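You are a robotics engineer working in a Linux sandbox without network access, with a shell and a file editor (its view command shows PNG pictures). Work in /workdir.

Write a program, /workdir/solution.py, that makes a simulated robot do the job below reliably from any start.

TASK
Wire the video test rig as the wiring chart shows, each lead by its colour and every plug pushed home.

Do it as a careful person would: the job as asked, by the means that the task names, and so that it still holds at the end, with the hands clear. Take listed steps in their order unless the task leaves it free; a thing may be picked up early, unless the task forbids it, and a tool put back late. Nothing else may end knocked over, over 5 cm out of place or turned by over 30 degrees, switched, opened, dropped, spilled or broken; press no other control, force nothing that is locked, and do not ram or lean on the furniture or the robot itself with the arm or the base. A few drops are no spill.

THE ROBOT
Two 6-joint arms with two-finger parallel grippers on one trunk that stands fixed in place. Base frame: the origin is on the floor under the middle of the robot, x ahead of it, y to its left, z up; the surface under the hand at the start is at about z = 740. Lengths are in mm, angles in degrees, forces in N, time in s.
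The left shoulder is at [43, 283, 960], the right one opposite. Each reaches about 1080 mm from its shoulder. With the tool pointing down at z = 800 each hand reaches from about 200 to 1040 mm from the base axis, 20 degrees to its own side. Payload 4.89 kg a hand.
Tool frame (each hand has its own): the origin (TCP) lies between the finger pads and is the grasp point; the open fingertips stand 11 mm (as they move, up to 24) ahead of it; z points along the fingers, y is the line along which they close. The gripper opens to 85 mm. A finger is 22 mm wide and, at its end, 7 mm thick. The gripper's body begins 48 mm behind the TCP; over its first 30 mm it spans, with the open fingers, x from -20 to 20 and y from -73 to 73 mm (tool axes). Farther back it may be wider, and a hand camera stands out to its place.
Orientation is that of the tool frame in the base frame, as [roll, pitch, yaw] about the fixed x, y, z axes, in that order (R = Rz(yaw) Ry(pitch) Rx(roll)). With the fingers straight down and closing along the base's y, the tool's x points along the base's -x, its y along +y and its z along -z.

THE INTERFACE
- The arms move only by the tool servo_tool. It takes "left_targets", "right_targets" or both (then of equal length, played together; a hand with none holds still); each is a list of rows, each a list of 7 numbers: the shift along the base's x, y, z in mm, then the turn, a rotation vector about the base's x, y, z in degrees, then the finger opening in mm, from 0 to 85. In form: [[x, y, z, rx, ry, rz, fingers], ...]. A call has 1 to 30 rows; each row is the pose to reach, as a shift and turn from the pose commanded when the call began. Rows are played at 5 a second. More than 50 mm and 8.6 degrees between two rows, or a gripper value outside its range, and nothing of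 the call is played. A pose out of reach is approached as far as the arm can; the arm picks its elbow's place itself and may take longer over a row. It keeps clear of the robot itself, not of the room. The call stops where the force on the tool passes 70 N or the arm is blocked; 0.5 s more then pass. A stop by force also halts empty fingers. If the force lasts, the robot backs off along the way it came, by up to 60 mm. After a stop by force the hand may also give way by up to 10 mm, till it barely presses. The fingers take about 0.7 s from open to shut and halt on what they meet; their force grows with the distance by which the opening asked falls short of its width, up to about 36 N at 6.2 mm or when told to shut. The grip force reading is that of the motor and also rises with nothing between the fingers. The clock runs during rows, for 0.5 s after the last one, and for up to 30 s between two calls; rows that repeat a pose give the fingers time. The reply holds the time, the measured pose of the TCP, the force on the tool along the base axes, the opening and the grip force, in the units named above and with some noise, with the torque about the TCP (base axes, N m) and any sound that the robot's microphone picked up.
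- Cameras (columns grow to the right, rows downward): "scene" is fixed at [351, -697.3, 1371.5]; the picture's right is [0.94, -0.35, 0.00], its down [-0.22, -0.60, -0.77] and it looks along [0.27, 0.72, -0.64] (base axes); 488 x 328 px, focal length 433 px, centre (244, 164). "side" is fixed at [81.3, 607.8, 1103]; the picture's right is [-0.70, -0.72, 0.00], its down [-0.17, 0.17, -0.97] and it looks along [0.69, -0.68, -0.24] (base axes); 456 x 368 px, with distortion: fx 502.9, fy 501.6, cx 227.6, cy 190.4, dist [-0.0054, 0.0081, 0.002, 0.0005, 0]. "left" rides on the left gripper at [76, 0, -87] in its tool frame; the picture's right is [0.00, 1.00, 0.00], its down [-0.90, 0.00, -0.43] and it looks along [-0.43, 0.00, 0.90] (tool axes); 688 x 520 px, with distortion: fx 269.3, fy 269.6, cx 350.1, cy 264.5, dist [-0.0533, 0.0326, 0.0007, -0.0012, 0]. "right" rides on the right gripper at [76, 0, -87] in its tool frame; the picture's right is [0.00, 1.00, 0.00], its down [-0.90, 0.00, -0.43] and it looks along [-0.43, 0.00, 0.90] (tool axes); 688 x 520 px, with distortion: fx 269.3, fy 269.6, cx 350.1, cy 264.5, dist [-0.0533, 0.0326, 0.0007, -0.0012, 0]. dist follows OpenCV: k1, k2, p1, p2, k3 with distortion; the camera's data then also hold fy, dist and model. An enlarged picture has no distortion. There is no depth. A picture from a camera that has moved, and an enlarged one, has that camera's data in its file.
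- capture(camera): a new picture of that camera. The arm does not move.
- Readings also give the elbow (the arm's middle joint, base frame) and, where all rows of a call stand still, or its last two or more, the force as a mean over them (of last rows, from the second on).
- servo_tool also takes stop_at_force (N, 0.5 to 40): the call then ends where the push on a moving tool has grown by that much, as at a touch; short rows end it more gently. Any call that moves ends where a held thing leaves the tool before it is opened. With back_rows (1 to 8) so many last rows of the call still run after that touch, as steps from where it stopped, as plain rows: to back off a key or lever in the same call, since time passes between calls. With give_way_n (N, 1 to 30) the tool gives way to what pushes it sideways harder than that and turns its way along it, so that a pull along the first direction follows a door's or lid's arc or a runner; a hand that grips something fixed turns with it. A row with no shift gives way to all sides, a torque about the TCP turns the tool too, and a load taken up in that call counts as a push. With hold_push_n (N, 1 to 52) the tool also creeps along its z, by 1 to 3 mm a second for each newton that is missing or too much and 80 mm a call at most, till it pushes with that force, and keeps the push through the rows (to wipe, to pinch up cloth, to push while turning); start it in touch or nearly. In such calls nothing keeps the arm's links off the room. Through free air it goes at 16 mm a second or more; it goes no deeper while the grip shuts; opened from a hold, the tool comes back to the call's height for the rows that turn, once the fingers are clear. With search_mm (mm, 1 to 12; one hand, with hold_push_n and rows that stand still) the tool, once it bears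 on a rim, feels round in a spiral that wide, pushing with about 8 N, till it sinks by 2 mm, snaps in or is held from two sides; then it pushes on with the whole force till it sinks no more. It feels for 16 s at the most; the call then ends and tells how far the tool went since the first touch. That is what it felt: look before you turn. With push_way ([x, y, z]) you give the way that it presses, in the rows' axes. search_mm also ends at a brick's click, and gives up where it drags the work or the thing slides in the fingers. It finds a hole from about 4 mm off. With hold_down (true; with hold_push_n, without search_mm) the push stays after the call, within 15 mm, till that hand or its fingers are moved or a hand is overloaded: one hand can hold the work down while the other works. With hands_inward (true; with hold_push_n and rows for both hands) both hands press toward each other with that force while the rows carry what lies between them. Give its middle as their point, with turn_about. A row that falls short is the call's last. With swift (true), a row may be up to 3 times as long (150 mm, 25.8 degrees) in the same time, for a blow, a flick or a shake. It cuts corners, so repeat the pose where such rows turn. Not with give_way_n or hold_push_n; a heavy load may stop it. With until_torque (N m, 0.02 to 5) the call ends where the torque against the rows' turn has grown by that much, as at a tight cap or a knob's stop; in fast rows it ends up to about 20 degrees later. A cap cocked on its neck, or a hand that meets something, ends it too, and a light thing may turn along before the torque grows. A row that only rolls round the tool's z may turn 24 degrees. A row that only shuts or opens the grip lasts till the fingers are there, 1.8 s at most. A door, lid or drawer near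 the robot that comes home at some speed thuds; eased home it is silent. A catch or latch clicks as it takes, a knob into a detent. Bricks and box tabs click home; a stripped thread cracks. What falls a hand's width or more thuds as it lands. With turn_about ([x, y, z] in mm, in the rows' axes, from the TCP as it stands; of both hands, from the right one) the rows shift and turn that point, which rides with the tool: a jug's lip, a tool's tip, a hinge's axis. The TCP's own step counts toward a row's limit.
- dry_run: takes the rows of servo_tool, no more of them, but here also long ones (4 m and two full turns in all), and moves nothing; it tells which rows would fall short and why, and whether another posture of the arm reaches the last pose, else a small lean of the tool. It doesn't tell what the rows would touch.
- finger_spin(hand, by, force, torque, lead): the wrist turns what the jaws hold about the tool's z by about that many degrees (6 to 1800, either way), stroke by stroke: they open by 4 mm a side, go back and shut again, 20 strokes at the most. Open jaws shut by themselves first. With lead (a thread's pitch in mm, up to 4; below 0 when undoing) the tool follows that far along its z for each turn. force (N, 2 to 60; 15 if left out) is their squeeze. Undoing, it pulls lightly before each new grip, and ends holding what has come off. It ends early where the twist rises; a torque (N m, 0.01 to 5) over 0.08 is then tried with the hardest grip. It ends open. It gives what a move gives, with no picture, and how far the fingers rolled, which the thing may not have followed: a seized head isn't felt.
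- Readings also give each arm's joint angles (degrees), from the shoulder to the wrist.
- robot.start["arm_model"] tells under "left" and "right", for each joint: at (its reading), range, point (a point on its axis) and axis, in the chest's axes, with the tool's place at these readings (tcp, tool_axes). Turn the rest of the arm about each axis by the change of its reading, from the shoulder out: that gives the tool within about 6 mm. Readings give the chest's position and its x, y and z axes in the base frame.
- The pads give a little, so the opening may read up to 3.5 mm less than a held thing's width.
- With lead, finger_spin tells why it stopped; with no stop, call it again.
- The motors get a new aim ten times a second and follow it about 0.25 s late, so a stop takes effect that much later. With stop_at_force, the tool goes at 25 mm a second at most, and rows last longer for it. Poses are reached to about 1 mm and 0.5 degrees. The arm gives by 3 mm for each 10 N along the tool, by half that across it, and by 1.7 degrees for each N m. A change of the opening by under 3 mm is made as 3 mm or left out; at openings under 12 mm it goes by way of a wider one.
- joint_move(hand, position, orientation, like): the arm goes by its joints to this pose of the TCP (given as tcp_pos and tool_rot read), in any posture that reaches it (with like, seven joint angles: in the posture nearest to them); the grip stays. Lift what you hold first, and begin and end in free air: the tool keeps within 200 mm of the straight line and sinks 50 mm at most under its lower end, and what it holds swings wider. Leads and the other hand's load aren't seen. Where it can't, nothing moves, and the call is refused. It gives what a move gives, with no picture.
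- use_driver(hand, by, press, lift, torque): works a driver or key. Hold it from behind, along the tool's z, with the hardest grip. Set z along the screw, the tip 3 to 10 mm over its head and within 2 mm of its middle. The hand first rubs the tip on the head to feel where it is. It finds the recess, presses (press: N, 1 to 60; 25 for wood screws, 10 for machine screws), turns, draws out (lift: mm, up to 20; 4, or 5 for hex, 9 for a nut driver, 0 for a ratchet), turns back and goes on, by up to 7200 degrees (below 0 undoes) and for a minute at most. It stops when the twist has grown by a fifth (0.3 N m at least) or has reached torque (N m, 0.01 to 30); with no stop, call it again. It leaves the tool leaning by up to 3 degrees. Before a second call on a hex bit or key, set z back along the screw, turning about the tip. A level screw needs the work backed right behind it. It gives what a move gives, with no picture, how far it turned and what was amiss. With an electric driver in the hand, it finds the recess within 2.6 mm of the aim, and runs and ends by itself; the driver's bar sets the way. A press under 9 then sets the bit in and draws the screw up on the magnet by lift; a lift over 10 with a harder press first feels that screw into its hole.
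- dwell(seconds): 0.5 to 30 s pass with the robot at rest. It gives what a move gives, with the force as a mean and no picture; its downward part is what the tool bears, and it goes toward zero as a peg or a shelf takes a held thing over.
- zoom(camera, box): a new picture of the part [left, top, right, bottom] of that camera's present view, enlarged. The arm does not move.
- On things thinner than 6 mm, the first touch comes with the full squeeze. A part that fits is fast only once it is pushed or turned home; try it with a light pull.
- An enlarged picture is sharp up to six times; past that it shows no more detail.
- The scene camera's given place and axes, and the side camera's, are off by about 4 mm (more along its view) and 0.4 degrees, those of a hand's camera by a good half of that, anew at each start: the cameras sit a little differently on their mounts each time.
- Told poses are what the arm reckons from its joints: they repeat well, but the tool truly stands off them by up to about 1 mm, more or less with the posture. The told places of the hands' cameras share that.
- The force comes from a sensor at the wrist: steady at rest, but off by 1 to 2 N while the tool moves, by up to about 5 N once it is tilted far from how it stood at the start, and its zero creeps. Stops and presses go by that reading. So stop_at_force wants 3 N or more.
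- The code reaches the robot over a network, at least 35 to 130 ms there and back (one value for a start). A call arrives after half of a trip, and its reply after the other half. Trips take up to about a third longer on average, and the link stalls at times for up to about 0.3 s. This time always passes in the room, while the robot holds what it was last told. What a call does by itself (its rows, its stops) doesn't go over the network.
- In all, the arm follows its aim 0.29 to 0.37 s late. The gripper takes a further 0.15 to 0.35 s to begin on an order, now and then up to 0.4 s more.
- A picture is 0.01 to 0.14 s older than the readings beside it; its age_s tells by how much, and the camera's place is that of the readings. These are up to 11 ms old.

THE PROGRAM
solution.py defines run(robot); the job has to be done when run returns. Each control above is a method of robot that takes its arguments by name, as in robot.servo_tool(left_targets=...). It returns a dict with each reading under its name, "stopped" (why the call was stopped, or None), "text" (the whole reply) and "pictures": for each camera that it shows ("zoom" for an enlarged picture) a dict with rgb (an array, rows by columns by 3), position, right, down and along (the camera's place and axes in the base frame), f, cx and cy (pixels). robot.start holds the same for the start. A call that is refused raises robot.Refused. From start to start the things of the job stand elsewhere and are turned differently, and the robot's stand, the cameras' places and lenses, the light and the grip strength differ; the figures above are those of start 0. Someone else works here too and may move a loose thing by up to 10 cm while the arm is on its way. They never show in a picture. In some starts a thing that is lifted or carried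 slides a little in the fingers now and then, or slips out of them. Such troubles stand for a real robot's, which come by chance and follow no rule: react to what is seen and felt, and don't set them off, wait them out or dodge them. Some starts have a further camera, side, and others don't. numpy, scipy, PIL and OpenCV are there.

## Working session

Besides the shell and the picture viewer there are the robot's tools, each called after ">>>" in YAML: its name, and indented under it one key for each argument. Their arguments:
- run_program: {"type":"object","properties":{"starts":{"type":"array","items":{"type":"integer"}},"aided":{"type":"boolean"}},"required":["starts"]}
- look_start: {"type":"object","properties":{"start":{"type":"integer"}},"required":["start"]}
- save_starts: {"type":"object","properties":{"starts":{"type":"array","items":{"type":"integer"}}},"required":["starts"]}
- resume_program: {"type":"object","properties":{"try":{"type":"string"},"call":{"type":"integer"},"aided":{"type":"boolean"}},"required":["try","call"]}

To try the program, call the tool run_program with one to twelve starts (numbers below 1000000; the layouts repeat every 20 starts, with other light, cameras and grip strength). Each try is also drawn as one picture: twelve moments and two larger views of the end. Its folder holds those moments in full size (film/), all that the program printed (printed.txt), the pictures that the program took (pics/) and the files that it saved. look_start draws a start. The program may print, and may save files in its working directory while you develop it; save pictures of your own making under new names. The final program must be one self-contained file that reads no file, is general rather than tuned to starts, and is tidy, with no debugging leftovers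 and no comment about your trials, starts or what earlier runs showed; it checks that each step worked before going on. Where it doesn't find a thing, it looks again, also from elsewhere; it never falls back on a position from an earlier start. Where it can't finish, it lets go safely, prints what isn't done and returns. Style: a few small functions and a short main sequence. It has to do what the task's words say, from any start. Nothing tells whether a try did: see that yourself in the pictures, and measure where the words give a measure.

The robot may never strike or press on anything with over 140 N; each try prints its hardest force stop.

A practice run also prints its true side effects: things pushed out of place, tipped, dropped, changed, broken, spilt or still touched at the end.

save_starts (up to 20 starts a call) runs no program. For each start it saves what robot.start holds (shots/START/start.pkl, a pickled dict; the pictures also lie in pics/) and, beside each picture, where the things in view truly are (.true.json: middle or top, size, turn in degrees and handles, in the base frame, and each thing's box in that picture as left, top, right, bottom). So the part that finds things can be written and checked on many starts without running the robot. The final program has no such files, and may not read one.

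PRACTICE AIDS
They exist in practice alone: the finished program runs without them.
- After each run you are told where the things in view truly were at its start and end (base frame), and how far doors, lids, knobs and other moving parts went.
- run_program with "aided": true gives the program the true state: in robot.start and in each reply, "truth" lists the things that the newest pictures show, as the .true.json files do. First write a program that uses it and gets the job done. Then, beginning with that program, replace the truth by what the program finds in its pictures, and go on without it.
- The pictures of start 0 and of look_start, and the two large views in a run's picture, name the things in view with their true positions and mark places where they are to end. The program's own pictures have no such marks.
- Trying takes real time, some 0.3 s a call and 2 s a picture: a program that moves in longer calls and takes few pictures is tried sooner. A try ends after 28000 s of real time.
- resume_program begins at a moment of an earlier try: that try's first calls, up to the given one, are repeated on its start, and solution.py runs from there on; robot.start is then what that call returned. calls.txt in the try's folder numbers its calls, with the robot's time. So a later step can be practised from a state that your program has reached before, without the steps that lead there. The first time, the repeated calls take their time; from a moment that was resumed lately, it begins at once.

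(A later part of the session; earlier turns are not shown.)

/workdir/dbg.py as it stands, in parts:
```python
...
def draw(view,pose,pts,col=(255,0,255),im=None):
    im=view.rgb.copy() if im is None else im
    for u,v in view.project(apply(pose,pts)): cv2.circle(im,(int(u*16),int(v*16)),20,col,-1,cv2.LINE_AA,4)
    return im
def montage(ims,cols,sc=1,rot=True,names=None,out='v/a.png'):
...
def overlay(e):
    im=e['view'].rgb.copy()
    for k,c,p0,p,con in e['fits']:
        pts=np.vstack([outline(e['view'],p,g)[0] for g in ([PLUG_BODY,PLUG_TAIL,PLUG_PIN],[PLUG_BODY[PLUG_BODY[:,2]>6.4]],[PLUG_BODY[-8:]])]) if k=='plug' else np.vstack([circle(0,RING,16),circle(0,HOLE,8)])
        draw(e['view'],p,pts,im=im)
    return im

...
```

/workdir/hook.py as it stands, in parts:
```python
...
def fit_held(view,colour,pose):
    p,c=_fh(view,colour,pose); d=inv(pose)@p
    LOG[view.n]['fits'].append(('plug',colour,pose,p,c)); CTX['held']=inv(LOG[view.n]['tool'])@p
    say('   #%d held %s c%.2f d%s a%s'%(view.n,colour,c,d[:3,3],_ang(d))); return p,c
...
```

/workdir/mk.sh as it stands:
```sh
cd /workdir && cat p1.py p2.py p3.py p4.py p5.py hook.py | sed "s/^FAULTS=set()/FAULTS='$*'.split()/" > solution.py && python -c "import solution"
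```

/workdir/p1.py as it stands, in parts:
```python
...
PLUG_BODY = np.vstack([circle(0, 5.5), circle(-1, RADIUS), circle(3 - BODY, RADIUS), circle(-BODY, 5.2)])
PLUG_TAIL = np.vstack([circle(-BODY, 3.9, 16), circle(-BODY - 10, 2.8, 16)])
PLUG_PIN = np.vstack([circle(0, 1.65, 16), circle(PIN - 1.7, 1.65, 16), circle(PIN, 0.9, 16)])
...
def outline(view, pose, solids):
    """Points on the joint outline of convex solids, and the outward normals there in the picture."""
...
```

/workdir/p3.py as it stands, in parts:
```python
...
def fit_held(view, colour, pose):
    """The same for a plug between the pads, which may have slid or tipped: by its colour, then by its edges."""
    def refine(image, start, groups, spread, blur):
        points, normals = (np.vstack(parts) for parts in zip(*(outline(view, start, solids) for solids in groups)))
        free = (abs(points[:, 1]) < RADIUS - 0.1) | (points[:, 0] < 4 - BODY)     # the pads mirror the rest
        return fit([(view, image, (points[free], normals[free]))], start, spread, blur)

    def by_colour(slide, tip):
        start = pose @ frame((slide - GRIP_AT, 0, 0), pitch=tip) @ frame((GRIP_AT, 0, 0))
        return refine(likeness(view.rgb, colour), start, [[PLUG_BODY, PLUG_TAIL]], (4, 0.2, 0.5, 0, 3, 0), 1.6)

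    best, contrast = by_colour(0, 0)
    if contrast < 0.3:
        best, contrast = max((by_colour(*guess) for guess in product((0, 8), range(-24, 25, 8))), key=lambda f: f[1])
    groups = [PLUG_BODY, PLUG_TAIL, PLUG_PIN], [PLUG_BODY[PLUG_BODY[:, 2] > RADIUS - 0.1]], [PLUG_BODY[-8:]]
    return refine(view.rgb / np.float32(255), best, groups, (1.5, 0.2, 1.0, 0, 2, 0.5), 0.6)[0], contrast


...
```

```bash
cd /workdir; cat p5.py; cat ev.py; cat dev.py; cat tr.sh
```

```text
# ---------------------------------------------------------------- picking up

def clearance(tool, points):
    """About how far points stay from the open gripper and its camera."""
    x, y, z = apply(inv(tool), points).T
    height = TIP - z
    half_width = np.interp(height, (5, 7, 39, 48, 90, 100, 112), (18, 24.5, 24.5, 42, 65, 65, 42))
    half_depth = np.interp(height, (36, 40, 58, 62, 112, 120), (11, 16, 16, 20, 20, 38))
    gripper = np.max([abs(x) - half_depth, abs(y) - half_width, -height], 0)
    camera = np.max([abs(x - 48) - 48, abs(y) - 18, 100 - height], 0)
    return np.minimum(gripper, camera).min(initial=99)


def obstacles(view, rig, sockets, colour, plug):
    """Points on the boxes' fronts and the plugs in them, and points on other leads round a plug."""
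    wall = grid(np.arange(0, 160, 5), across(rig, plug) + np.arange(-120, 121, 5))
    solid = [apply(rig @ frame(pitch=90), wall.reshape(-1, 3))]
    solid += [apply(s.pose, circle(x, RADIUS)) for s in sockets if s.filled for x in range(-45, 0, 5)]
    xs, ys = np.arange(-50, 20), np.arange(-35, 36)
    below = frame((*plug[:2, 3], rig[2, 3] + 4.5), yaw_of(plug))
    flat, spots, cords = view.flatten(below, xs, ys), grid(xs, ys), []
    for other in (socket for socket in sockets if socket.colour != colour):
        seen = (cv2.blur(likeness(flat, other.colour), (3, 3)) > 0.7) & (abs(spots[..., 1]) > 3)
        cords += [apply(below, spots[seen] + height * UP) for height in ((0, 30) if other.filled else (0,))]
    return np.vstack(solid), np.vstack(cords)


def astride(rig, plug, along, lean, pitch):
    """The tool pose with the open fingers on both sides of a plug, down to its underside or the mat."""
    tips = plug @ frame((along - GRIP_AT, -lean / 8, 0), 0, lean, pitch)
    room = apply(tips, grid((-11, 11), (-18, 18)))[..., 2].min() - rig[2, 3]
    return tips @ frame(UP * (TIP - min(room / tips[2, 2], RADIUS))) @ FINGERS_DOWN


def plan_grasp(rig, plug, solid, cords):
    """Where the fingers land, where they slide to before they shut, and where the plug then lies.

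    Next to the boxes the hand lands leaning, and draws the plug out to where it can stand upright.
    Where a cord crosses the plug it lands beside that, and sweeps it off on its way along the plug.
    """
    def landing_cost(along, lean, pitch):
        tool = astride(rig, plug, along, lean, pitch)
        return (0.03 * abs(along) + 0.2 * abs(lean) + 0.02 * abs(pitch - PITCH) + 0.005 * abs(lean * pitch)
                - min(clearance(tool, solid), 3) - 0.4 * min(clearance(tool, cords), 2))

    def drawn(by):
        return frame(-by * rig[:3, 0]) @ plug

    def grasp_cost(by, lean, pitch):
        return (0.1 * by + 0.1 * abs(lean) + 0.1 * abs(pitch - PITCH)
                - min(clearance(astride(rig, drawn(by), 0, lean, pitch), solid), 4))

    landing = min(product(range(-30, 31, 5), range(-16, 17, 2), (PITCH, 25, 0, -15)), key=lambda o: landing_cost(*o))
    by, lean, pitch = min(product(range(0, 90, 3), (0, -3, 3), (PITCH, 10, 20)), key=lambda o: grasp_cost(*o))
    return astride(rig, plug, *landing), astride(rig, drawn(by), 0, lean, pitch), drawn(by)


def in_hand(pitch, x=0, z=TIP - 4):
    """A plug's pose in the frame of a tool that holds it at that pitch, at x and z of that frame."""
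    return frame((x, 0, z)) @ FINGERS_DOWN @ frame(pitch=-pitch) @ frame((GRIP_AT, 0, 0))


def hover(middle):
    """The tool pose that has the camera straight above a plug's middle."""
    return middle @ frame((70, 0, 190)) @ FINGERS_DOWN


def locate(arms, rig, colour, hand, middle):
    """A view from above and the pose of the plug below the hand, measured from two places, or None."""
    views = [arms.look(hand, middle[:3, 3], 150)]
    near = find_plugs(views[0], frame((*middle[:2, 3], rig[2, 3])), colour, (-45, 45), (-45, 45))
    if not near:
        return None
    middle = near[0][1]
    arms.shift(hand, -np.copysign(80, middle[:3, 1] @ rig[:3, 0]) * middle[:3, 1], 40)
    views.append(arms.look(hand, middle[:3, 3], 150))
    plug, contrast = fit_loose(views, colour, middle)
    if apply(plug, [(0, 0, 0), (-BODY, 0, 0)])[:, 2].max() < rig[2, 3] + RADIUS + 2.5:
        plug = frame((*plug[:2, 3], rig[2, 3] + RADIUS), yaw_of(plug))
    return (views[0], plug) if contrast > 0.3 else None


def set_down(arms, hand, goal):
    """Lowers the fingers to a pose, or till they touch. Tells whether they got there."""
    arms.shift(hand, (goal - arms.pose(hand))[:3, 3] + 4 * goal[:3, 2], 2, stop_at_force=4)
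    x, y, z = (inv(goal) @ arms.pose(hand))[:3, 3]
    return z > -3.5 and np.hypot(x, y) < 3.5


def let_go(arms, hand):
    arms.grip(hand, 19)
    arms.shift(hand, -110 * arms.pose(hand)[:3, 2], 25)
    arms.gap[hand] = OPEN


def pick(arms, rig, sockets, colour, hand, middle):
    """Takes the plug below the hand. Returns its pose in the tool's frame, or None."""
    view, plug = locate(arms, rig, colour, hand, middle) or (None, None)
    if plug is None or min(distance(plug, socket.pose) for socket in sockets) < PIN:
        return None
    landing, grasp, plug = plan_grasp(rig, plug, *obstacles(view, rig, sockets, colour, plug))
    if all(arms.move({hand: landing @ frame(-height * UP)}) for height in (110, 45)) and set_down(arms, hand, landing):
        if distance(landing, grasp) > 2:
            arms.move({hand: frame((arms.pose(hand)[2, 3] - landing[2, 3] + 0.5) * UP) @ grasp}, 3)
            set_down(arms, hand, grasp)
        arms.grip(hand, 0)
        if arms.holds(hand):
            plug = inv(arms.pose(hand)) @ plug
            x, _, z = apply(plug, (-GRIP_AT, 0, 0))
            return in_hand(np.degrees(np.arctan2(plug[2, 0], -plug[0, 0])), x, z)
    let_go(arms, hand)
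    return None


def put_down(arms, hand, tool):
    """Lays what the hand holds on the mat, with the tool at about that pose."""
    if arms.holds(hand):
        arms.move({hand: frame(70 * UP) @ tool}, 25)
        set_down(arms, hand, tool)
    let_go(arms, hand)


def step_aside(arms, rig, hand, poses):
    """Takes an idle hand to where it leaves the other one free at all those poses."""
    side = HANDS[hand]
    y = side * max(150, APART + max(side * across(rig, pose) for pose in poses))
    arms.move({hand: rig @ frame((-130, y, 250)) @ FINGERS_DOWN})


def take(arms, rig, sockets, empty):
    """Takes a lead's loose ends, both if they lie far enough apart. Returns each hand's plug pose in it."""
    colour = empty[0].colour
    middles = find_loose(arms, rig, [colour], len(empty))[colour]
    if not middles:
        return {}
    hands = list(HANDS)
    if across(rig, middles[0]) - across(rig, middles[-1]) < APART:
        hands.sort(key=lambda hand: -HANDS[hand] * (middles[0] + empty[0].pose)[1, 3])
        step_aside(arms, rig, hands.pop(), middles[:1] + [socket.pose for socket in empty])
    arms.move({hand: hover(middle) for hand, middle in zip(hands, middles)})
    held = {}
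    for hand, middle in zip(hands, middles):
        plug = pick(arms, rig, sockets, colour, hand, middle)
        if plug is None:
            for other in held:
                let_go(arms, other)
            return {}
        held[hand] = plug
    return held


# ---------------------------------------------------------------- plugging in

def before(socket, held, lean, gap, above=0):
    """The tool pose that has the held plug's tip a gap before a socket."""
    return socket.pose @ frame((-PIN - gap, 0, above), lean=lean) @ inv(held)


def choose_lean(arms, hand, held, socket):
    """The least roll about the plug's axis with which the arm reaches a socket."""
    leans = -HANDS[hand] * np.array([0, 8, 16, 24])
    return next((lean for lean in leans if arms.reaches(hand, before(socket, held, lean, -PIN - 10, 60))), 0)


def carry(arms, rig, held, places, leans, free):
    """Carries the held plugs over the other leads to places before the boxes. Puts them back if that fails.

    A lead that is free at both ends is first drawn out from under the ones that are plugged in.
    """
    grasps = {hand: arms.pose(hand) for hand in held}
    back = max((inv(rig) @ grasps[hand] @ held[hand])[0, 3] for hand in held) + 250
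    shifts = [85 * UP, 100 * UP - back * rig[:3, 0]] if free else [60 * UP]
    legs = [({hand: frame(shift) @ grasps[hand] for hand in held}, {"stop_at_force": 7}) for shift in shifts]
    legs += [({hand: rig @ frame((x, places[hand], z), lean=leans[hand]) @ inv(held[hand]) for hand in held}, {})
             for x, z in ((-190, 230) if free else (-150, 170), (-PIN - STANDOFF, 120))]
    if all(arms.move(goals, 28, **guard) and all(map(arms.holds, held)) for goals, guard in legs):
        return True
    arms.move({hand: frame(85 * UP) @ grasps[hand] for hand in held}, 28)
    for hand in held:
        put_down(arms, hand, grasps[hand])
    return False


def line_up(arms, hand, held, socket, lean):
    """Measures the held plug and its socket in the same pictures. Returns the plug's pose in the hand, or None."""
    for _ in range(4):
        arms.move({hand: before(socket, held, lean, STANDOFF)}, 20)
        if not arms.holds(hand):
            break
        tool = arms.pose(hand)
        plug, plug_contrast = fit_held(arms.look(hand, apply(tool @ held, (-17, 0, 0)), 160), socket.colour, tool @ held)
        ring, ring_contrast = fit_socket(arms.look(hand, socket.pose[:3, 3], 116), socket.pose, (2, 3, 1.5, 0, 0, 0))
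        if plug_contrast > 0.22:
            held = inv(tool) @ plug
        if ring_contrast > 0.25:
            socket.pose = ring
            if plug_contrast > 0.22 and abs(across(ring, plug)) < 1.5:
                return held
    return None


def depth(arms, hand, held, socket):
    """How far the held plug's pin has come into a socket."""
    return (inv(socket.pose) @ arms.pose(hand) @ held)[0, 3] + PIN


def enter(arms, hand, held, socket, lean):
    """Puts the held plug's pin into the socket, feeling for the hole if need be. Tells whether it is in."""
    forward = socket.pose[:3, 0]
    for gap in 10, 6, 3:
        arms.move({hand: before(socket, held, lean, gap)}, 5)
    arms.shift(hand, (PIN + 7) * forward, 1, stop_at_force=8)
    first = depth(arms, hand, held, socket)
    if first < 6:
        arms.shift(hand, 0 * forward, hold_push_n=10, search_mm=4, push_way=forward.tolist())
    if depth(arms, hand, held, socket) > min(first + 1.5, 3):
        return True
    arms.shift(hand, -10 * forward)
    return False


def rock(arms, hand, socket, turn):
    """Tips the held plug about the socket's mouth, while pushing it."""
    rows = [[0, 0, 0, *(angle * socket.pose[:3, 1]).tolist(), 0] for angle in np.linspace(0, turn, 13)[1:]]
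    arms.servo(**{hand + "_targets": rows}, hold_push_n=20, push_way=socket.pose[:3, 0].tolist(),
               turn_about=(socket.pose - arms.pose(hand))[:3, 3].tolist())


def press_home(arms, hand, held, socket, lean):
    """Pushes the held plug on till it snaps in. One that jams is rocked, and then gripped anew."""
    snaps = arms.snaps
    for force in 22, 26, 30:
        arms.shift(hand, 20 * socket.pose[:3, 0], 1, stop_at_force=force)
        for turn in 5, -10, 15, -20:
            if arms.snaps == snaps and depth(arms, hand, held, socket) < PIN - 1:
                rock(arms, hand, socket, turn)
        if arms.snaps > snaps:
            return
        reached, held = depth(arms, hand, held, socket), in_hand(PITCH)
        arms.grip(hand, 19)
        arms.move({hand: before(socket, held, lean, -min(reached, 9))}, 5)
        arms.grip(hand, 0)
        if not arms.holds(hand):
            return


def insert(arms, hand, held, socket, lean):
    """Plugs the held plug in and lets it go, or lays it on the mat. Tells whether it snapped in."""
    snaps = arms.snaps
    arms.move({hand: before(socket, held, lean, STANDOFF, 80)}, 30)
    for _ in range(3):
        seen = line_up(arms, hand, held, socket, lean)
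        if seen is not None and enter(arms, hand, seen, socket, lean):
            if arms.snaps == snaps:
                press_home(arms, hand, seen, socket, lean)
            let_go(arms, hand)
            return arms.snaps > snaps
    put_down(arms, hand, before(socket, held, 0, 90, RADIUS - SOCKET_HEIGHT))
    return False


def plug_in(arms, rig, held, empty):
    """Brings the held plugs to their sockets and plugs them in, the outer one while the other one waits."""
    goals = {"left": empty[0], "right": empty[-1]}
    places = {hand: across(rig, goals[hand].pose) for hand in held}
    first, *waiting = sorted(held, key=lambda hand: -HANDS[hand] * places[hand])
    for hand in waiting:
        places[hand] = places[first] + HANDS[hand] * max(APART, places["left"] - places["right"])
    leans = {hand: choose_lean(arms, hand, held[hand], goals[hand]) for hand in held}
    if carry(arms, rig, held, places, leans, len(empty) == 2):
        goals[first].filled = insert(arms, first, held[first], goals[first], leans[first])
        for hand in waiting:
            step_aside(arms, rig, first, [goals[hand].pose])
            goals[hand].filled = insert(arms, hand, held[hand], goals[hand], leans[hand])


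def wire(arms, rig, sockets, colour):
    """Plugs both ends of a lead in, taking up anew whatever is still loose."""
    for _ in range(6):
        empty = [socket for socket in sockets if socket.colour == colour and not socket.filled]
        if not empty:
            return
        held = take(arms, rig, sockets, empty)
        if held:
            plug_in(arms, rig, held, empty)


def run(robot):
    arms = Arms(robot)
    try:
        rig, sockets = survey(arms)
        for colour in wiring_order(arms, rig, sockets):
            wire(arms, rig, sockets, colour)
        gaps = inspect(arms, rig, sockets)
        for socket, gap in zip(sockets, gaps):
            if gap > HOME:
                print(f"Not done: a {socket.colour} plug is not seen home in its socket.")
    except (Failure, robot.Refused) as trouble:
        print(f"Not done: the wiring, since {trouble}.")
exec(open('dev.py').read())
import sys
try: D=pickle.load(open('held2.pkl','rb'))
except Exception:
  D=[]
  for d in sorted(glob.glob('runs/01[45]*')):
    L=loadlog(d[5:]); R=[e for e in L if e['who']=='rig'][0]
    cal={}
    for h in HANDS:
        e=[e for e in L if e['who']=='calibrate' and e['hand']==h][-1]; v=e['view']; m=apply(inv(e['tool']),v.position)
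        for _ in range(2):
            off,c=pad_offset(v,e['tool'],e['gap']); m=m-off; v.position=apply(e['tool'],m)
        cal[h]=m
    print(d[5:],*[cal[h]-R['mount'][h] for h in HANDS])
    for i,e in enumerate(L):
        if e['who']=='line_up' and e['fits'] and e['fits'][0][0]=='plug' and not (L[i-2].get('fits')) :
            k,c,p0,p,con=e['fits'][0]; aided='015' in d
            mid=apply(p,(-13.25,0,0)); t=None
            if aided:
                t=min((t for t in e['truth'] if t['name']=='jack plug'),key=lambda t:norm(t['centre']-mid))
                if norm(t['centre']-mid)>15 or abs(t['tilt']-90)>15: t=None
            for v in e['view'],L[i+1]['view']: v.position=apply(e['tool'],cal[e['hand']])
            D.append(dict(run=d[5:8]+'_'+d[-2:],i=i,view=e['view'],tool=e['tool'],colour=c,prior=p0@frame((0,0,2*aided)),old=p,oldcon=con,true=t and np.array(t['centre']),tilt=t and t['tilt']-90,hand=e['hand'],ringview=L[i+1]['view'],ring=L[i+1]['fits'][0][3]))
  for d in D:
    for k in('view','ringview'): d[k].rgb=cv2.imencode('.jpg',d[k].rgb,[1,97,cv2.IMWRITE_JPEG_SAMPLING_FACTOR,cv2.IMWRITE_JPEG_SAMPLING_FACTOR_444])[1]
  pickle.dump(D,open('held2.pkl','wb'))
for d in D:
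    for k in('view','ringview'): d[k].rgb=cv2.imdecode(d[k].rgb,1)
def evaluate(f,label=''):
    t0=time.time(); err=[]; odd=[]
    for d in D:
        p,c=f(d['view'],d['colour'],d['prior']); d['fit'],d['con']=p,c; dd=inv(d['prior'])@p
        if d['true'] is not None:
            e=apply(p,(-13.25,0,0))-d['true']; err.append([*e,ang(p)[2]-d['tilt']])
            if abs(err[-1][3])>2.5 or norm(e)>3: odd.append('%s#%d%s e%s p%.0f'%(d['run'],d['i'],d['colour'][0],np.round(e,1),err[-1][3]))
        elif c<0.3 or abs(ang(dd)[2])>4: odd.append('[%s#%d%s c%.2f d%s p%.0f]'%(d['run'],d['i'],d['colour'][0],c,np.round(dd[[0,2],3],1),ang(dd)[2]))
    err=np.array(err); print(label,len(err),'mean',err.mean(0),'sd',err.std(0),'con',np.percentile([d['con'] for d in D],[2,10,50]),'%.2fs'%((time.time()-t0)/len(D))); print('  ',*odd)
if __name__=='__main__' and len(sys.argv)>1: evaluate(fit_held)
exec(''.join(open(f).read() for f in('p1.py','p2.py','p3.py','p4.py','p5.py','dbg.py')))
# usage: sh tr.sh RUNDIRPREFIX from to
d=$(ls -d runs/$1* | tail -1); f=$d/trace.txt; [ -f $f ] || f=$d/printed.txt
awk -v a=$2 -v b=$3 '$1>=a && $1<=b' $f | sed 's/STOP stopped in row [0-9]* ([a-z]* hand): the force on the to*/STOP/' | cut -c1-${4:-170}
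```

```bash
cd /workdir; python - <<'E'
s=open('p3.py').read()
s=s.replace("    if contrast < 0.3:\n        best, contrast = max((by_colour","    if contrast < 0.22:\n        best, contrast = max((by_colour")
open('p3.py','w').write(s)
E
python ev.py 1; sh mk.sh; cat stats3.py; cat dbg.py | head -40
```

```text
 90 mean [ 0.31 -0.19 -0.12  0.39] sd [0.93 0.55 0.8  0.66] con [0.3  0.37 0.46] 0.30s
   [014_20#92g c0.43 d[-0.   0.2] p4] [014_20#217o c0.46 d[0.1 0.7] p9] [014_23#211o c0.30 d[-1.   0.6] p1] [014_28#133y c0.48 d[0.7 0.8] p7] [014_30#220o c0.27 d[ 1.3 -0.1] p0] [014_30#232o c0.49 d[1.  0.1] p5] [014_31#92g c0.50 d[ 0.6 -0.7] p4] [015_32#334p c0.34 d[12.6 10.8] p22] [015_33#171y c0.48 d[ 0.4 -0.4] p4] 015_34#333p e[-5.7 -1.2  4.2] p-4 015_35#39b e[-1.6 -0.1  1.3] p-3 [015_35#424w c0.15 d[34.6 -5.5] p-18] [015_37#93g c0.50 d[ 1.4 -0.5] p5]
import sys,glob,re
for d in sorted(glob.glob(f'runs/{sys.argv[1]}*')):
    out=[]
    for l in open(d+'/trace.txt'):
        m=re.search(r'^ *(\d+) insert (left|right) (\w+)',l)
        if m: out.append(' | %s %s%s:'%(m[1],m[2][0],m[3][0]))
        m=re.search(r'FAULT (aim \[ ?0\. +(.*)\]|pitch (.*))',l)
        if m: out.append('A(%s)'%','.join(m[2].split()) if m[2] else 'P'+m[3])
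        m=re.search(r'(enter|press_home) . tip \[ *(\S+)',l)
        if m and ('STOP' in l or 'F[' in l): out.append(('S' if 'search' in l or 'felt' in l or 'first touch' in l else m[1][0])+m[2]+('*' if 'snap' in l else ''))
        if '-> insert' in l: out.append('FAIL')
        if 'held thing left' in l: out.append('DROP')
    s=' '.join(out); print(d[5:], ' |'.join(x for x in s.split(' |') if 'FAIL' in x or 'DROP' in x or x.count(' e')+x.count(' p')+x.count(' S')>2))
import pickle, glob, time
from PIL import Image
np.set_printoptions(precision=2,suppress=True,linewidth=200)
def T(pr):
    t=np.eye(4); t[:3,3]=pr[0]; t[:3,:3]=pr[1]; return t
def draw(view,pose,pts,col=(255,0,255),im=None):
    im=view.rgb.copy() if im is None else im
    for u,v in view.project(apply(pose,pts)): cv2.circle(im,(int(u*16),int(v*16)),20,col,-1,cv2.LINE_AA,4)
    return im
def montage(ims,cols,sc=1,rot=True,names=None,out='v/a.png'):
    o=[]
    for k,i in enumerate(ims):
        if i.dtype!=np.uint8: i=(np.clip(i,0,1)*255).astype(np.uint8)
        if i.ndim==2: i=np.dstack([i]*3)
        i=cv2.resize(np.ascontiguousarray(i[::-1,::-1] if rot else i),None,fx=sc,fy=sc,interpolation=cv2.INTER_AREA)
        if names: cv2.putText(i,str(names[k]),(3,14),0,0.5,(255,0,255),1)
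        o.append(i)
    w=max(i.shape[1] for i in o); h=max(i.shape[0] for i in o)
    M=np.zeros((h*((len(o)+cols-1)//cols),w*cols,3),np.uint8)
    for k,i in enumerate(o): M[(k//cols)*h:(k//cols)*h+i.shape[0],(k%cols)*w:(k%cols)*w+i.shape[1]]=i
    Image.fromarray(M).save(out)
def loadlog(run):
    L=pickle.load(open(sorted(glob.glob(f'runs/{run}*'))[-1]+'/log.pkl','rb'))
    for e in L:
        if 'jpg' in e: e['view']=View(dict(rgb=cv2.imdecode(e['jpg'],1),right=e['axes'][0],down=e['axes'][1],along=e['axes'][2],f=e['f'],cx=e['c'][0],cy=e['c'][1]),e['position'])
    return L
def overlay(e):
    im=e['view'].rgb.copy()
    for k,c,p0,p,con in e['fits']:
        pts=np.vstack([outline(e['view'],p,g)[0] for g in ([PLUG_BODY,PLUG_TAIL,PLUG_PIN],[PLUG_BODY[PLUG_BODY[:,2]>6.4]],[PLUG_BODY[-8:]])]) if k=='plug' else np.vstack([circle(0,RING,16),circle(0,HOLE,8)])
        draw(e['view'],p,pts,im=im)
    return im

def ang(p): y,l,q=Rotation.from_matrix(p[:3,:3]).as_euler('ZXY',degrees=True); return np.array([y,l,-q])
```

```bash
cd /workdir; cat > t1.py <<'E'
exec(open('ev.py').read().replace("len(sys.argv)>1","0"))
sel=[d for d in D if (d['run'],d['i']) in [('015_32',334),('015_34',333),('015_35',424),('015_35',39)]]
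ims=[]
for d in sel:
    p,c=fit_held(d['view'],d['colour'],d['prior'])
    im=overlay(dict(view=d['view'],fits=[('plug',d['colour'],d['prior'],p,c)]))
    im=draw(d['view'],d['prior'],outline(d['view'],d['prior'],[PLUG_BODY,PLUG_TAIL,PLUG_PIN])[0],(0,255,0),im)
    ims.append(im); print(d['run'],d['i'],c,d['oldcon'])
montage(ims,2,0.8)
E
python t1.py
```

```text
015_32 334 0.3379418 0.16076532
015_34 333 0.2664614 0.22173062
015_35 39 0.27566093 0.2724315
015_35 424 0.14648484 0.04112748
```

View /workdir/v/a.png

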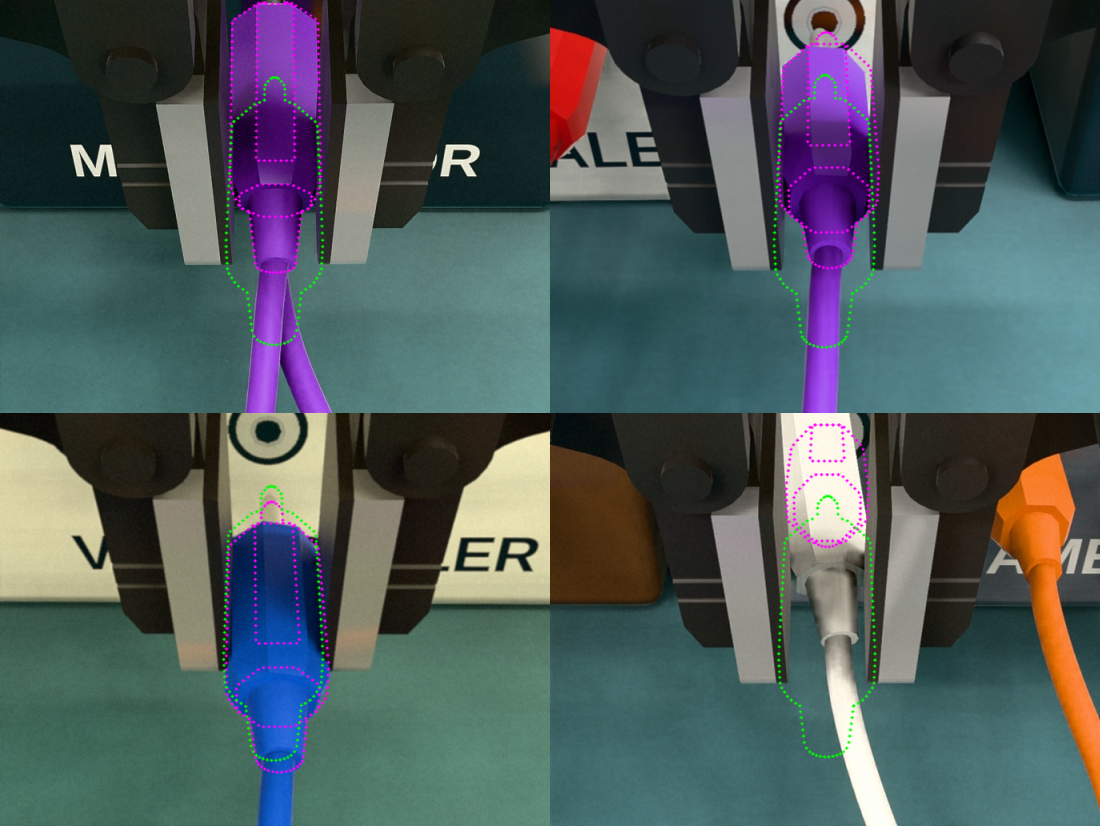

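```bash
cd /workdir; sh mk.sh aim
```

```text
(no output)
```

>>> run_program:
  starts: [40,41,42,43,44,45,47,50]
  aided: true

```text
start 40: the program ran to its end; ended at 389 s after 200 calls; force stops 0; side effects: rig red lead a is still touched; picture: runs/016_start40/film.png
truly, at the start (base frame, mm): video lead middle [742.0, 48.0, 753.0]; jack plug middle [742.0, 280.0, 756.0], turned -59.0 degrees; jack plug middle [742.0, -184.0, 756.0], turned -20.0 degrees; audio lead middle [711.0, -98.0, 753.0]; jack plug middle [711.0, 134.0, 756.0], turned -62.0 degrees; jack plug middle [711.0, -330.0, 756.0], turned -53.0 degrees; video lead middle [680.0, 36.0, 753.0]; jack plug middle [680.0, 268.0, 756.0], turned -62.0 degrees; jack plug middle [680.0, -196.0, 756.0], turned -53.0 degrees; video lead middle [649.0, -84.0, 753.0]; jack plug middle [649.0, 148.0, 756.0], turned -63.0 degrees; jack plug middle [649.0, -316.0, 756.0], turned -32.0 degrees; audio lead middle [618.0, 54.0, 753.0]; jack plug middle [618.0, 286.0, 756.0], turned -40.0 degrees; jack plug middle [618.0, -178.0, 756.0], turned -24.0 degrees; video lead middle [587.0, -96.0, 753.0]
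truly, at the end (base frame, mm): video lead middle [653.0, -35.0, 769.0]; jack plug middle [771.0, 42.0, 792.0], turned -63.0 degrees; jack plug middle [770.0, -122.0, 792.0], turned 121.0 degrees; audio lead middle [705.0, -98.0, 753.0]; jack plug middle [711.0, 134.0, 756.0], turned -7.0 degrees; jack plug middle [710.0, -330.0, 756.0], turned -9.0 degrees; video lead middle [680.0, 36.0, 753.0]; jack plug middle [680.0, 268.0, 756.0], turned -16.0 degrees; jack plug middle [680.0, -196.0, 756.0], turned -154.0 degrees; video lead middle [650.0, -63.0, 766.0]; jack plug middle [649.0, 148.0, 827.0], turned -155.0 degrees; jack plug middle [651.0, -291.0, 756.0], turned -10.0 degrees; audio lead middle [618.0, 54.0, 753.0]; jack plug middle [619.0, 286.0, 756.0], turned 132.0 degrees; jack plug middle [618.0, -178.0, 756.0], turned 6.0 degrees; video lead middle [650.0, -23.0, 771.0]
Not done: the wiring, since the rows must be a list of 1 to 30 entries.

start 41: the program ran to its end; ended at 967 s after 491 calls; force stops 0; side effects: none; picture: runs/016_start41/film.png
truly, at the start (base frame, mm): video lead middle [735.0, -6.0, 753.0]; jack plug middle [736.0, 226.0, 756.0], turned -68.0 degrees; jack plug middle [735.0, -238.0, 756.0], turned -14.0 degrees; audio lead middle [704.0, -152.0, 753.0]; jack plug middle [704.0, 80.0, 756.0], turned -70.0 degrees; jack plug middle [703.0, -384.0, 756.0], turned -48.0 degrees; video lead middle [673.0, -18.0, 753.0]; jack plug middle [674.0, 214.0, 756.0], turned -70.0 degrees; jack plug middle [673.0, -250.0, 756.0], turned -48.0 degrees; video lead middle [642.0, -138.0, 753.0]; jack plug middle [643.0, 94.0, 756.0], turned -67.0 degrees; jack plug middle [641.0, -370.0, 756.0], turned -25.0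 degrees; audio lead middle [611.0, 0.0, 753.0]; jack plug middle [612.0, 232.0, 756.0], turned -39.0 degrees; jack plug middle [611.0, -232.0, 756.0], turned -19.0 degrees; video lead middle [580.0, -150.0, 753.0]
truly, at the end (base frame, mm): video lead middle [647.0, -93.0, 770.0]; jack plug middle [766.0, -12.0, 792.0], turned 79.0 degrees; jack plug middle [765.0, -177.0, 792.0], turned 97.0 degrees; audio lead middle [645.0, 137.0, 771.0]; jack plug middle [767.0, 186.0, 792.0], turned -72.0 degrees; jack plug middle [765.0, 84.0, 792.0], turned -139.0 degrees; video lead middle [640.0, -292.0, 762.0]; jack plug middle [750.0, -249.0, 756.0], turned 73.0 degrees; jack plug middle [765.0, -365.0, 792.0], turned 110.0 degrees; video lead middle [658.0, -79.0, 779.0]; jack plug middle [766.0, 52.0, 792.0], turned -66.0 degrees; jack plug middle [765.0, -209.0, 792.0], turned -153.0 degrees; audio lead middle [645.0, 176.0, 772.0]; jack plug middle [767.0, 230.0, 792.0], turned 104.0 degrees; jack plug middle [766.0, 116.0, 792.0], turned 67.0 degrees; video lead middle [645.0, -75.0, 771.0]
snapped 13 max gap inf
Not done: a purple plug is not seen home in its socket.

start 42: the program ran to its end; ended at 750 s after 405 calls; force stops 0; side effects: none; picture: runs/016_start42/film.png
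truly, at the start (base frame, mm): video lead middle [679.0, 103.0, 753.0]; jack plug middle [678.0, 335.0, 756.0], turned -67.0 degrees; jack plug middle [680.0, -129.0, 756.0], turned -14.0 degrees; audio lead middle [649.0, -43.0, 753.0]; jack plug middle [648.0, 189.0, 756.0], turned -69.0 degrees; jack plug middle [650.0, -275.0, 756.0], turned -47.0 degrees; video lead middle [617.0, 91.0, 753.0]; jack plug middle [616.0, 322.0, 756.0], turned -69.0 degrees; jack plug middle [618.0, -142.0, 756.0], turned -47.0 degrees; video lead middle [586.0, -30.0, 753.0]; jack plug middle [586.0, 202.0, 756.0], turned -66.0 degrees; jack plug middle [587.0, -262.0, 756.0], turned -25.0 degrees; audio lead middle [555.0, 108.0, 753.0]; jack plug middle [554.0, 340.0, 756.0], turned -39.0 degrees; jack plug middle [556.0, -124.0, 756.0], turned -18.0 degrees; video lead middle [525.0, -42.0, 753.0]
truly, at the end (base frame, mm): video lead middle [590.0, 17.0, 770.0]; jack plug middle [708.0, 99.0, 792.0], turned -76.0 degrees; jack plug middle [709.0, -66.0, 792.0], turned 120.0 degrees; audio lead middle [588.0, 247.0, 771.0]; jack plug middle [708.0, 296.0, 792.0], turned 81.0 degrees; jack plug middle [709.0, 195.0, 792.0], turned -97.0 degrees; video lead middle [590.0, -198.0, 770.0]; jack plug middle [710.0, -142.0, 792.0], turned -71.0 degrees; jack plug middle [710.0, -255.0, 792.0], turned -108.0 degrees; video lead middle [602.0, 31.0, 780.0]; jack plug middle [709.0, 163.0, 792.0], turned 58.0 degrees; jack plug middle [710.0, -98.0, 792.0], turned 153.0 degrees; audio lead middle [587.0, 285.0, 772.0]; jack plug middle [708.0, 340.0, 792.0], turned -92.0 degrees; jack plug middle [709.0, 227.0, 792.0], turned 74.0 degrees; video lead middle [588.0, 35.0, 771.0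]
snapped 14 max gap -0.5

start 43: the program ran to its end; ended at 447 s after 241 calls; force stops 0; side effects: rig orange lead a is still touched; picture: runs/016_start43/film.png
truly, at the start (base frame, mm): video lead middle [692.0, 198.0, 753.0]; jack plug middle [692.0, 430.0, 756.0], turned -59.0 degrees; jack plug middle [692.0, -34.0, 756.0], turned -20.0 degrees; audio lead middle [661.0, 52.0, 753.0]; jack plug middle [661.0, 284.0, 756.0], turned -62.0 degrees; jack plug middle [661.0, -180.0, 756.0], turned -53.0 degrees; video lead middle [630.0, 186.0, 753.0]; jack plug middle [630.0, 418.0, 756.0], turned -62.0 degrees; jack plug middle [630.0, -46.0, 756.0], turned -53.0 degrees; video lead middle [599.0, 66.0, 753.0]; jack plug middle [599.0, 298.0, 756.0], turned -63.0 degrees; jack plug middle [599.0, -166.0, 756.0], turned -32.0 degrees; audio lead middle [568.0, 204.0, 753.0]; jack plug middle [568.0, 436.0, 756.0], turned -40.0 degrees; jack plug middle [568.0, -28.0, 756.0], turned -24.0 degrees; video lead middle [537.0, 54.0, 753.0]
truly, at the end (base frame, mm): video lead middle [602.0, 110.0, 771.0]; jack plug middle [720.0, 192.0, 792.0], turned 97.0 degrees; jack plug middle [720.0, 28.0, 792.0], turned 68.0 degrees; audio lead middle [601.0, 85.0, 767.0]; jack plug middle [643.0, 284.0, 826.0], turned 3.0 degrees; jack plug middle [603.0, -139.0, 756.0], turned -168.0 degrees; video lead middle [629.0, 186.0, 753.0]; jack plug middle [630.0, 418.0, 756.0], turned -81.0 degrees; jack plug middle [630.0, -46.0, 756.0], turned -106.0 degrees; video lead middle [614.0, 114.0, 781.0]; jack plug middle [720.0, 256.0, 792.0], turned 157.0 degrees; jack plug middle [720.0, -4.0, 792.0], turned 10.0 degrees; audio lead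 middle [568.0, 204.0, 753.0]; jack plug middle [568.0, 436.0, 756.0], turned 77.0 degrees; jack plug middle [568.0, -28.0, 756.0], turned 22.0 degrees; video lead middle [599.0, 124.0, 772.0]
Not done: the wiring, since the rows must be a list of 1 to 30 entries.

start 44: the program ran to its end; ended at 866 s after 473 calls; force stops 0; side effects: none; picture: runs/016_start44/film.png
truly, at the start (base frame, mm): video lead middle [787.0, 141.0, 753.0]; jack plug middle [785.0, 373.0, 756.0], turned -67.0 degrees; jack plug middle [788.0, -91.0, 756.0], turned -14.0 degrees; audio lead middle [756.0, -5.0, 753.0]; jack plug middle [755.0, 227.0, 756.0], turned -69.0 degrees; jack plug middle [758.0, -237.0, 756.0], turned -47.0 degrees; video lead middle [725.0, 129.0, 753.0]; jack plug middle [723.0, 361.0, 756.0], turned -69.0 degrees; jack plug middle [726.0, -103.0, 756.0], turned -47.0 degrees; video lead middle [694.0, 8.0, 753.0]; jack plug middle [693.0, 240.0, 756.0], turned -66.0 degrees; jack plug middle [696.0, -224.0, 756.0], turned -25.0 degrees; audio lead middle [663.0, 146.0, 753.0]; jack plug middle [661.0, 378.0, 756.0], turned -39.0 degrees; jack plug middle [664.0, -86.0, 756.0], turned -18.0 degrees; video lead middle [632.0, -4.0, 753.0]
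truly, at the end (base frame, mm): video lead middle [699.0, 53.0, 770.0]; jack plug middle [816.0, 137.0, 792.0], turned 76.0 degrees; jack plug middle [817.0, -30.0, 792.0], turned 102.0 degrees; audio lead middle [696.0, 250.0, 762.0]; jack plug middle [815.0, 334.0, 792.0], turned 67.0 degrees; jack plug middle [803.0, 222.0, 756.0], turned -53.0 degrees; video lead middle [698.0, -160.0, 770.0]; jack plug middle [818.0, -106.0, 792.0], turned -39.0 degrees; jack plug middle [819.0, -217.0, 792.0], turned 179.0 degrees; video lead middle [712.0, 67.0, 777.0]; jack plug middle [816.0, 201.0, 792.0], turned 90.0 degrees; jack plug middle [818.0, -62.0, 792.0], turned 119.0 degrees; audio lead middle [694.0, 323.0, 772.0]; jack plug middle [815.0, 378.0, 792.0], turned -103.0 degrees; jack plug middle [816.0, 264.0, 792.0], turned -88.0 degrees; video lead middle [696.0, 70.0, 772.0]
snapped 13 max gap inf
Not done: a orange plug is not seen home in its socket.

start 45: the program ran to its end; ended at 770 s after 396 calls; force stops 0; side effects: none; picture: runs/016_start45/film.png
truly, at the start (base frame, mm): video lead middle [692.0, 148.0, 753.0]; jack plug middle [692.0, 380.0, 756.0], turned -59.0 degrees; jack plug middle [692.0, -84.0, 756.0], turned -20.0 degrees; audio lead middle [661.0, 2.0, 753.0]; jack plug middle [661.0, 234.0, 756.0], turned -62.0 degrees; jack plug middle [661.0, -230.0, 756.0], turned -53.0 degrees; video lead middle [630.0, 136.0, 753.0]; jack plug middle [630.0, 368.0, 756.0], turned -62.0 degrees; jack plug middle [630.0, -96.0, 756.0], turned -53.0 degrees; video lead middle [599.0, 16.0, 753.0]; jack plug middle [599.0, 248.0, 756.0], turned -63.0 degrees; jack plug middle [599.0, -216.0, 756.0], turned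 -32.0 degrees; audio lead middle [568.0, 154.0, 753.0]; jack plug middle [568.0, 386.0, 756.0], turned -40.0 degrees; jack plug middle [568.0, -78.0, 756.0], turned -24.0 degrees; video lead middle [537.0, 4.0, 753.0]
truly, at the end (base frame, mm): video lead middle [604.0, 61.0, 770.0]; jack plug middle [723.0, 142.0, 792.0], turned 75.0 degrees; jack plug middle [723.0, -22.0, 792.0], turned 104.0 degrees; audio lead middle [602.0, 291.0, 771.0]; jack plug middle [722.0, 341.0, 792.0], turned 81.0 degrees; jack plug middle [723.0, 237.0, 792.0], turned -104.0 degrees; video lead middle [602.0, -151.0, 770.0]; jack plug middle [723.0, -98.0, 792.0], turned -43.0 degrees; jack plug middle [723.0, -211.0, 792.0], turned -123.0 degrees; video lead middle [615.0, 75.0, 780.0]; jack plug middle [723.0, 205.0, 792.0], turned 25.0 degrees; jack plug middle [722.0, -54.0, 792.0], turned 95.0 degrees; audio lead middle [601.0, 328.0, 771.0]; jack plug middle [722.0, 385.0, 792.0], turned -94.0 degrees; jack plug middle [722.0, 269.0, 792.0], turned -109.0 degrees; video lead middle [601.0, 79.0, 771.0]
snapped 14 max gap 1.0

start 47: the program ran to its end; ended at 773 s after 445 calls; force stops 0; side effects: rig white lead a is still touched; picture: runs/016_start47/film.png
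truly, at the start (base frame, mm): video lead middle [728.0, 193.0, 753.0]; jack plug middle [730.0, 425.0, 756.0], turned -68.0 degrees; jack plug middle [725.0, -39.0, 756.0], turned -15.0 degrees; audio lead middle [695.0, 48.0, 753.0]; jack plug middle [697.0, 279.0, 756.0], turned -70.0 degrees; jack plug middle [692.0, -185.0, 756.0], turned -48.0 degrees; video lead middle [665.0, 182.0, 753.0]; jack plug middle [668.0, 414.0, 756.0], turned -70.0 degrees; jack plug middle [663.0, -50.0, 756.0], turned -48.0 degrees; video lead middle [633.0, 62.0, 753.0]; jack plug middle [636.0, 294.0, 756.0], turned -67.0 degrees; jack plug middle [631.0, -170.0, 756.0], turned -26.0 degrees; audio lead middle [604.0, 200.0, 753.0]; jack plug middle [606.0, 432.0, 756.0], turned -40.0 degrees; jack plug middle [601.0, -32.0, 756.0], turned -19.0 degrees; video lead middle [571.0, 51.0, 753.0]
truly, at the end (base frame, mm): video lead middle [637.0, 108.0, 770.0]; jack plug middle [757.0, 188.0, 792.0], turned -81.0 degrees; jack plug middle [755.0, 22.0, 792.0], turned -91.0 degrees; audio lead middle [637.0, 302.0, 782.0]; jack plug middle [759.0, 386.0, 792.0], turned 80.0 degrees; jack plug middle [746.0, 265.0, 756.0], turned -58.0 degrees; video lead middle [634.0, -105.0, 770.0]; jack plug middle [754.0, -54.0, 792.0], turned -68.0 degrees; jack plug middle [753.0, -165.0, 792.0], turned 126.0 degrees; video lead middle [651.0, 122.0, 778.0]; jack plug middle [757.0, 252.0, 792.0], turned 88.0 degrees; jack plug middle [755.0, -10.0, 792.0], turned 163.0 degrees; audio lead middle [600.0, 213.0, 770.0]; jack plug middle [607.0, 432.0, 826.0], turned -177.0 degrees; jack plug middle [603.0, -15.0, 756.0], turned -123.0 degrees; video lead middle [635.0, 125.0, 772.0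]
Not done: the wiring, since the rows must be a list of 1 to 30 entries.

start 50: the program ran to its end; ended at 623 s after 361 calls; force stops 0; side effects: rig purple lead a is still touched; picture: runs/016_start50/film.png
truly, at the start (base frame, mm): video lead middle [703.0, 68.0, 753.0]; jack plug middle [542.0, 235.0, 756.0], turned -24.0 degrees; jack plug middle [863.0, -100.0, 756.0], turned 30.0 degrees; audio lead middle [781.0, -59.0, 753.0]; jack plug middle [620.0, 108.0, 756.0], turned -26.0 degrees; jack plug middle [942.0, -226.0, 756.0], turned -4.0 degrees; video lead middle [666.0, 16.0, 753.0]; jack plug middle [505.0, 183.0, 756.0], turned -26.0 degrees; jack plug middle [827.0, -151.0, 756.0], turned -4.0 degrees; video lead middle [727.0, -92.0, 753.0]; jack plug middle [566.0, 75.0, 756.0], turned -23.0 degrees; jack plug middle [888.0, -259.0, 756.0], turned 19.0 degrees; audio lead middle [609.0, -14.0, 753.0]; jack plug middle [448.0, 153.0, 756.0], turned 5.0 degrees; jack plug middle [770.0, -181.0, 756.0], turned 25.0 degrees; video lead middle [690.0, -144.0, 753.0]
truly, at the end (base frame, mm): video lead middle [699.0, -58.0, 770.0]; jack plug middle [728.0, 83.0, 792.0], turned 109.0 degrees; jack plug middle [841.0, -35.0, 792.0], turned 142.0 degrees; audio lead middle [537.0, 107.0, 771.0]; jack plug middle [590.0, 227.0, 792.0], turned 125.0 degrees; jack plug middle [661.0, 152.0, 792.0], turned -63.0 degrees; video lead middle [816.0, -199.0, 778.0]; jack plug middle [846.0, -98.0, 820.0], turned -53.0 degrees; jack plug middle [972.0, -170.0, 792.0], turned -98.0 degrees; video lead middle [696.0, -39.0, 779.0]; jack plug middle [683.0, 129.0, 792.0], turned -5.0 degrees; jack plug middle [864.0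, -58.0, 792.0], turned -73.0 degrees; audio lead middle [609.0, -14.0, 753.0]; jack plug middle [449.0, 154.0, 756.0], turned 136.0 degrees; jack plug middle [770.0, -181.0, 756.0], turned 49.0 degrees; video lead middle [684.0, -46.0, 771.0]
Not done: the wiring, since the rows must be a list of 1 to 30 entries.
```

```bash
cd /workdir; python stats3.py 016; for s in 40 43 47 50; do echo == $s; tail -n 9 runs/016_start$s/trace.txt | cut -c1-190; done
```

```text
016_start40  92 rb: A(-1.6,3.) e-0.5 S8.4 p9.8  | 123 lb: P-8 e5.4 S9.5 p11.5  | 204 ry: P-8 e5.7 S9.1 p9.8  | 332 rg: e10.4 p15.8* DROP
016_start41  93 rb: P10 e4. S4.9 p5.1 p16.2*  | 216 ry: P-7 e6.2 p9.3 p21.1*  | 251 ly: P-10 e5.2 S7.4 p9.4 p20.1*  | 456 lr: P10 e5.1 S7.2 p7.3  | 581 ro: P-9 e7.2 p9.7 p22.8*  | 693 lp: P9 e-9. e-7.1 p-5.5 FAIL 
016_start42  90 rb: A(3.2,0.8) e-0.4 S8.4 p9.3  | 119 lb: P9 e5. S6.7 p6.1  | 209 ry: P8 e5.2 S8.4 p17.7*  | 246 ly: e12.2 p14.2 p13.9*  | 316 lg: P7 e7.1 p8.9 p22.6*  | 529 ro: A(1.9,1.8) e4.2 S11.3 p11.9 p21.5*  | 634 lp: e4.4 S11.9 p16.4* 
016_start43  175 ry: P-8 e5.3 S8.7 p9.8  | 383 lr: e9.9 p15.2* DROP
016_start44  195 ly: P10 e2.1 S2.7 e-2. A(1.3,1.2) e-4.9 e-0.8 S7.7 p8.4  | 320 rg: P-11 e5.4 S6.2 p8.4  | 503 lo: A(0.9,-2.3) e3.3 S11.3 p12.1  | 532 ro: P8 e-14.4 e-11.5 p-10.7 FAIL  | 717 rp: P7 e6.3 p8.7 p20.4* 
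016_start45  196 ly: A(-2.3,-0.1) e0.4 S9. p9.9  | 266 lg: P-8 e3.7 S8.4 p15.9*  | 365 rr: P10 e4.7 S6. p5.8  | 505 ro: P-8 e6.3 p8.9 p21.1*  | 590 rp: P7 e4.2 S7.8 p9.3 p15.7 p12.8 p18.4*  | 736 rw: P7 e3. S7.6 p7.7
016_start47  108 lb: P-11 e3.1 S5. p6.1  | 217 ly: P-7 e5.1 S9.4 p14.7*  | 396 lr: P-7 e6.3 p9.2 p14.4* p14.  | 496 ro: A(-1.7,0.4) e-9.7 e-7. p-4.6 FAIL  | 705 lp: P-8 e7. p9. p21.2* DROP
016_start50  279 rg: P9 e4.8 S5.8 p6.2 p19.6*  | 571 rp: P-9 e7.6 p10.4 p20.* 
== 40
  368    set_down l [-130.8  152.4   26.2] F[0.1 0.3 0.4] g21.6 STOP
  370 pick red right
  372    #182,184 plug red c0.54 a[-90.2  -0.   -0.8] at [-134.  -317.3    5.1]
  372    plan [-21.9   0. ] [ 0. 14.] clear 68.7 cords 99.0 | [-21.9   0. ] [ 0. 14.] clear 68.7 cords 99.0 |
  382    set_down r [-133.4 -295.9   25.5] F[0.3 1.7 0.9] g22.0 STOP
  383 carry True
  387    carry l [-130.9  152.6   94. ] F[ 0.6  0.4 -0.5] g12.7 r [-133.4 -296.2   93.3] F[ 0.   1.3 -0.8] g0.0 STOP! stopped in row 4 (right hand): the held thing left the tool; the command
  388 put_down left
  389 END
== 43
  422    set_down l [-88.7 138.1  27.2] F[0.4 0.1 0.5] g22.0 STOP
  423 pick orange right
  425    #217,219 plug orange c0.57 a[-81.9   0.   -0.1] at [ -68.5 -329.4    6.7]
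  425    plan [-21.9   0. ] [ 0. 14.] clear 6.3 cords 99.0 | [-21.9   0. ] [ 0. 14.] clear 6.3 cords 99.0 |
  435    set_down r [ -71.1 -307.6   25.5] F[ 0.  -0.6  1.5] g22.0 STOP
  437 carry True
  445    carry l [-158.1  138.7  117.9] F[ 0.1  0.3 -0.4] g12.9 r [-140.9 -307.7  115.9] F[-0.6 -1.1  1.1] g0.0 STOP! stopped in row 3 (right hand): the held thing left the tool; the command
  446 put_down left
  447 END
== 47
  754    set_down l [-164.4  289.9   25.8] F[0.3 0.4 1. ] g21.6 STOP
  756 pick white right
  758    #412,414 plug white c0.54 a[-90.2   0.    2. ] at [-161.8 -179.2    6.9]
  758    plan [-21.9   0. ] [ 0. 14.] clear 64.8 cords 6.0 | [-21.9   0. ] [ 0. 14.] clear 64.8 cords 6.0 |
  767    set_down r [-161.9 -157.4   25.3] F[-0.2 -0.2  1.4] g22.1 STOP
  769 carry True
  771    carry l [-164.8  289.4   67.6] F[-0.2 -0.1 -0.2] g12.8 r [-161.9 -157.2   67. ] F[ 0.1 -0.1  0.6] g0.0 STOP! stopped in row 2 (right hand): the held thing left the tool; the command
  772 put_down left
  773 END
== 50
  620    MOVE SHORT in line_up {'left': array([-23. ,  19.5,  29.2])}
  620    #337 held purple c0.43 d[-0.  -0.2  0.2] a[-0.1  0.   0.1]
  620    #338 ring c0.14 d[5.4 6.9 2.9] at [   7.1 -178.3   45.3]
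  621    MOVE SHORT in line_up {'left': array([-22.7,  19.5,  27.7])}
  621    #340 held purple c0.44 d[-0.2 -0.1 -0. ] a[-0.1  0.  -0.3]
  621    #341 ring c0.13 d[5.5 7.3 1.6] at [   7.1 -177.9   43.9]
  621 put_down left
  623    MOVE SHORT in put_down {'left': array([24.4, 64.2, -6.2])}
  623 END
```

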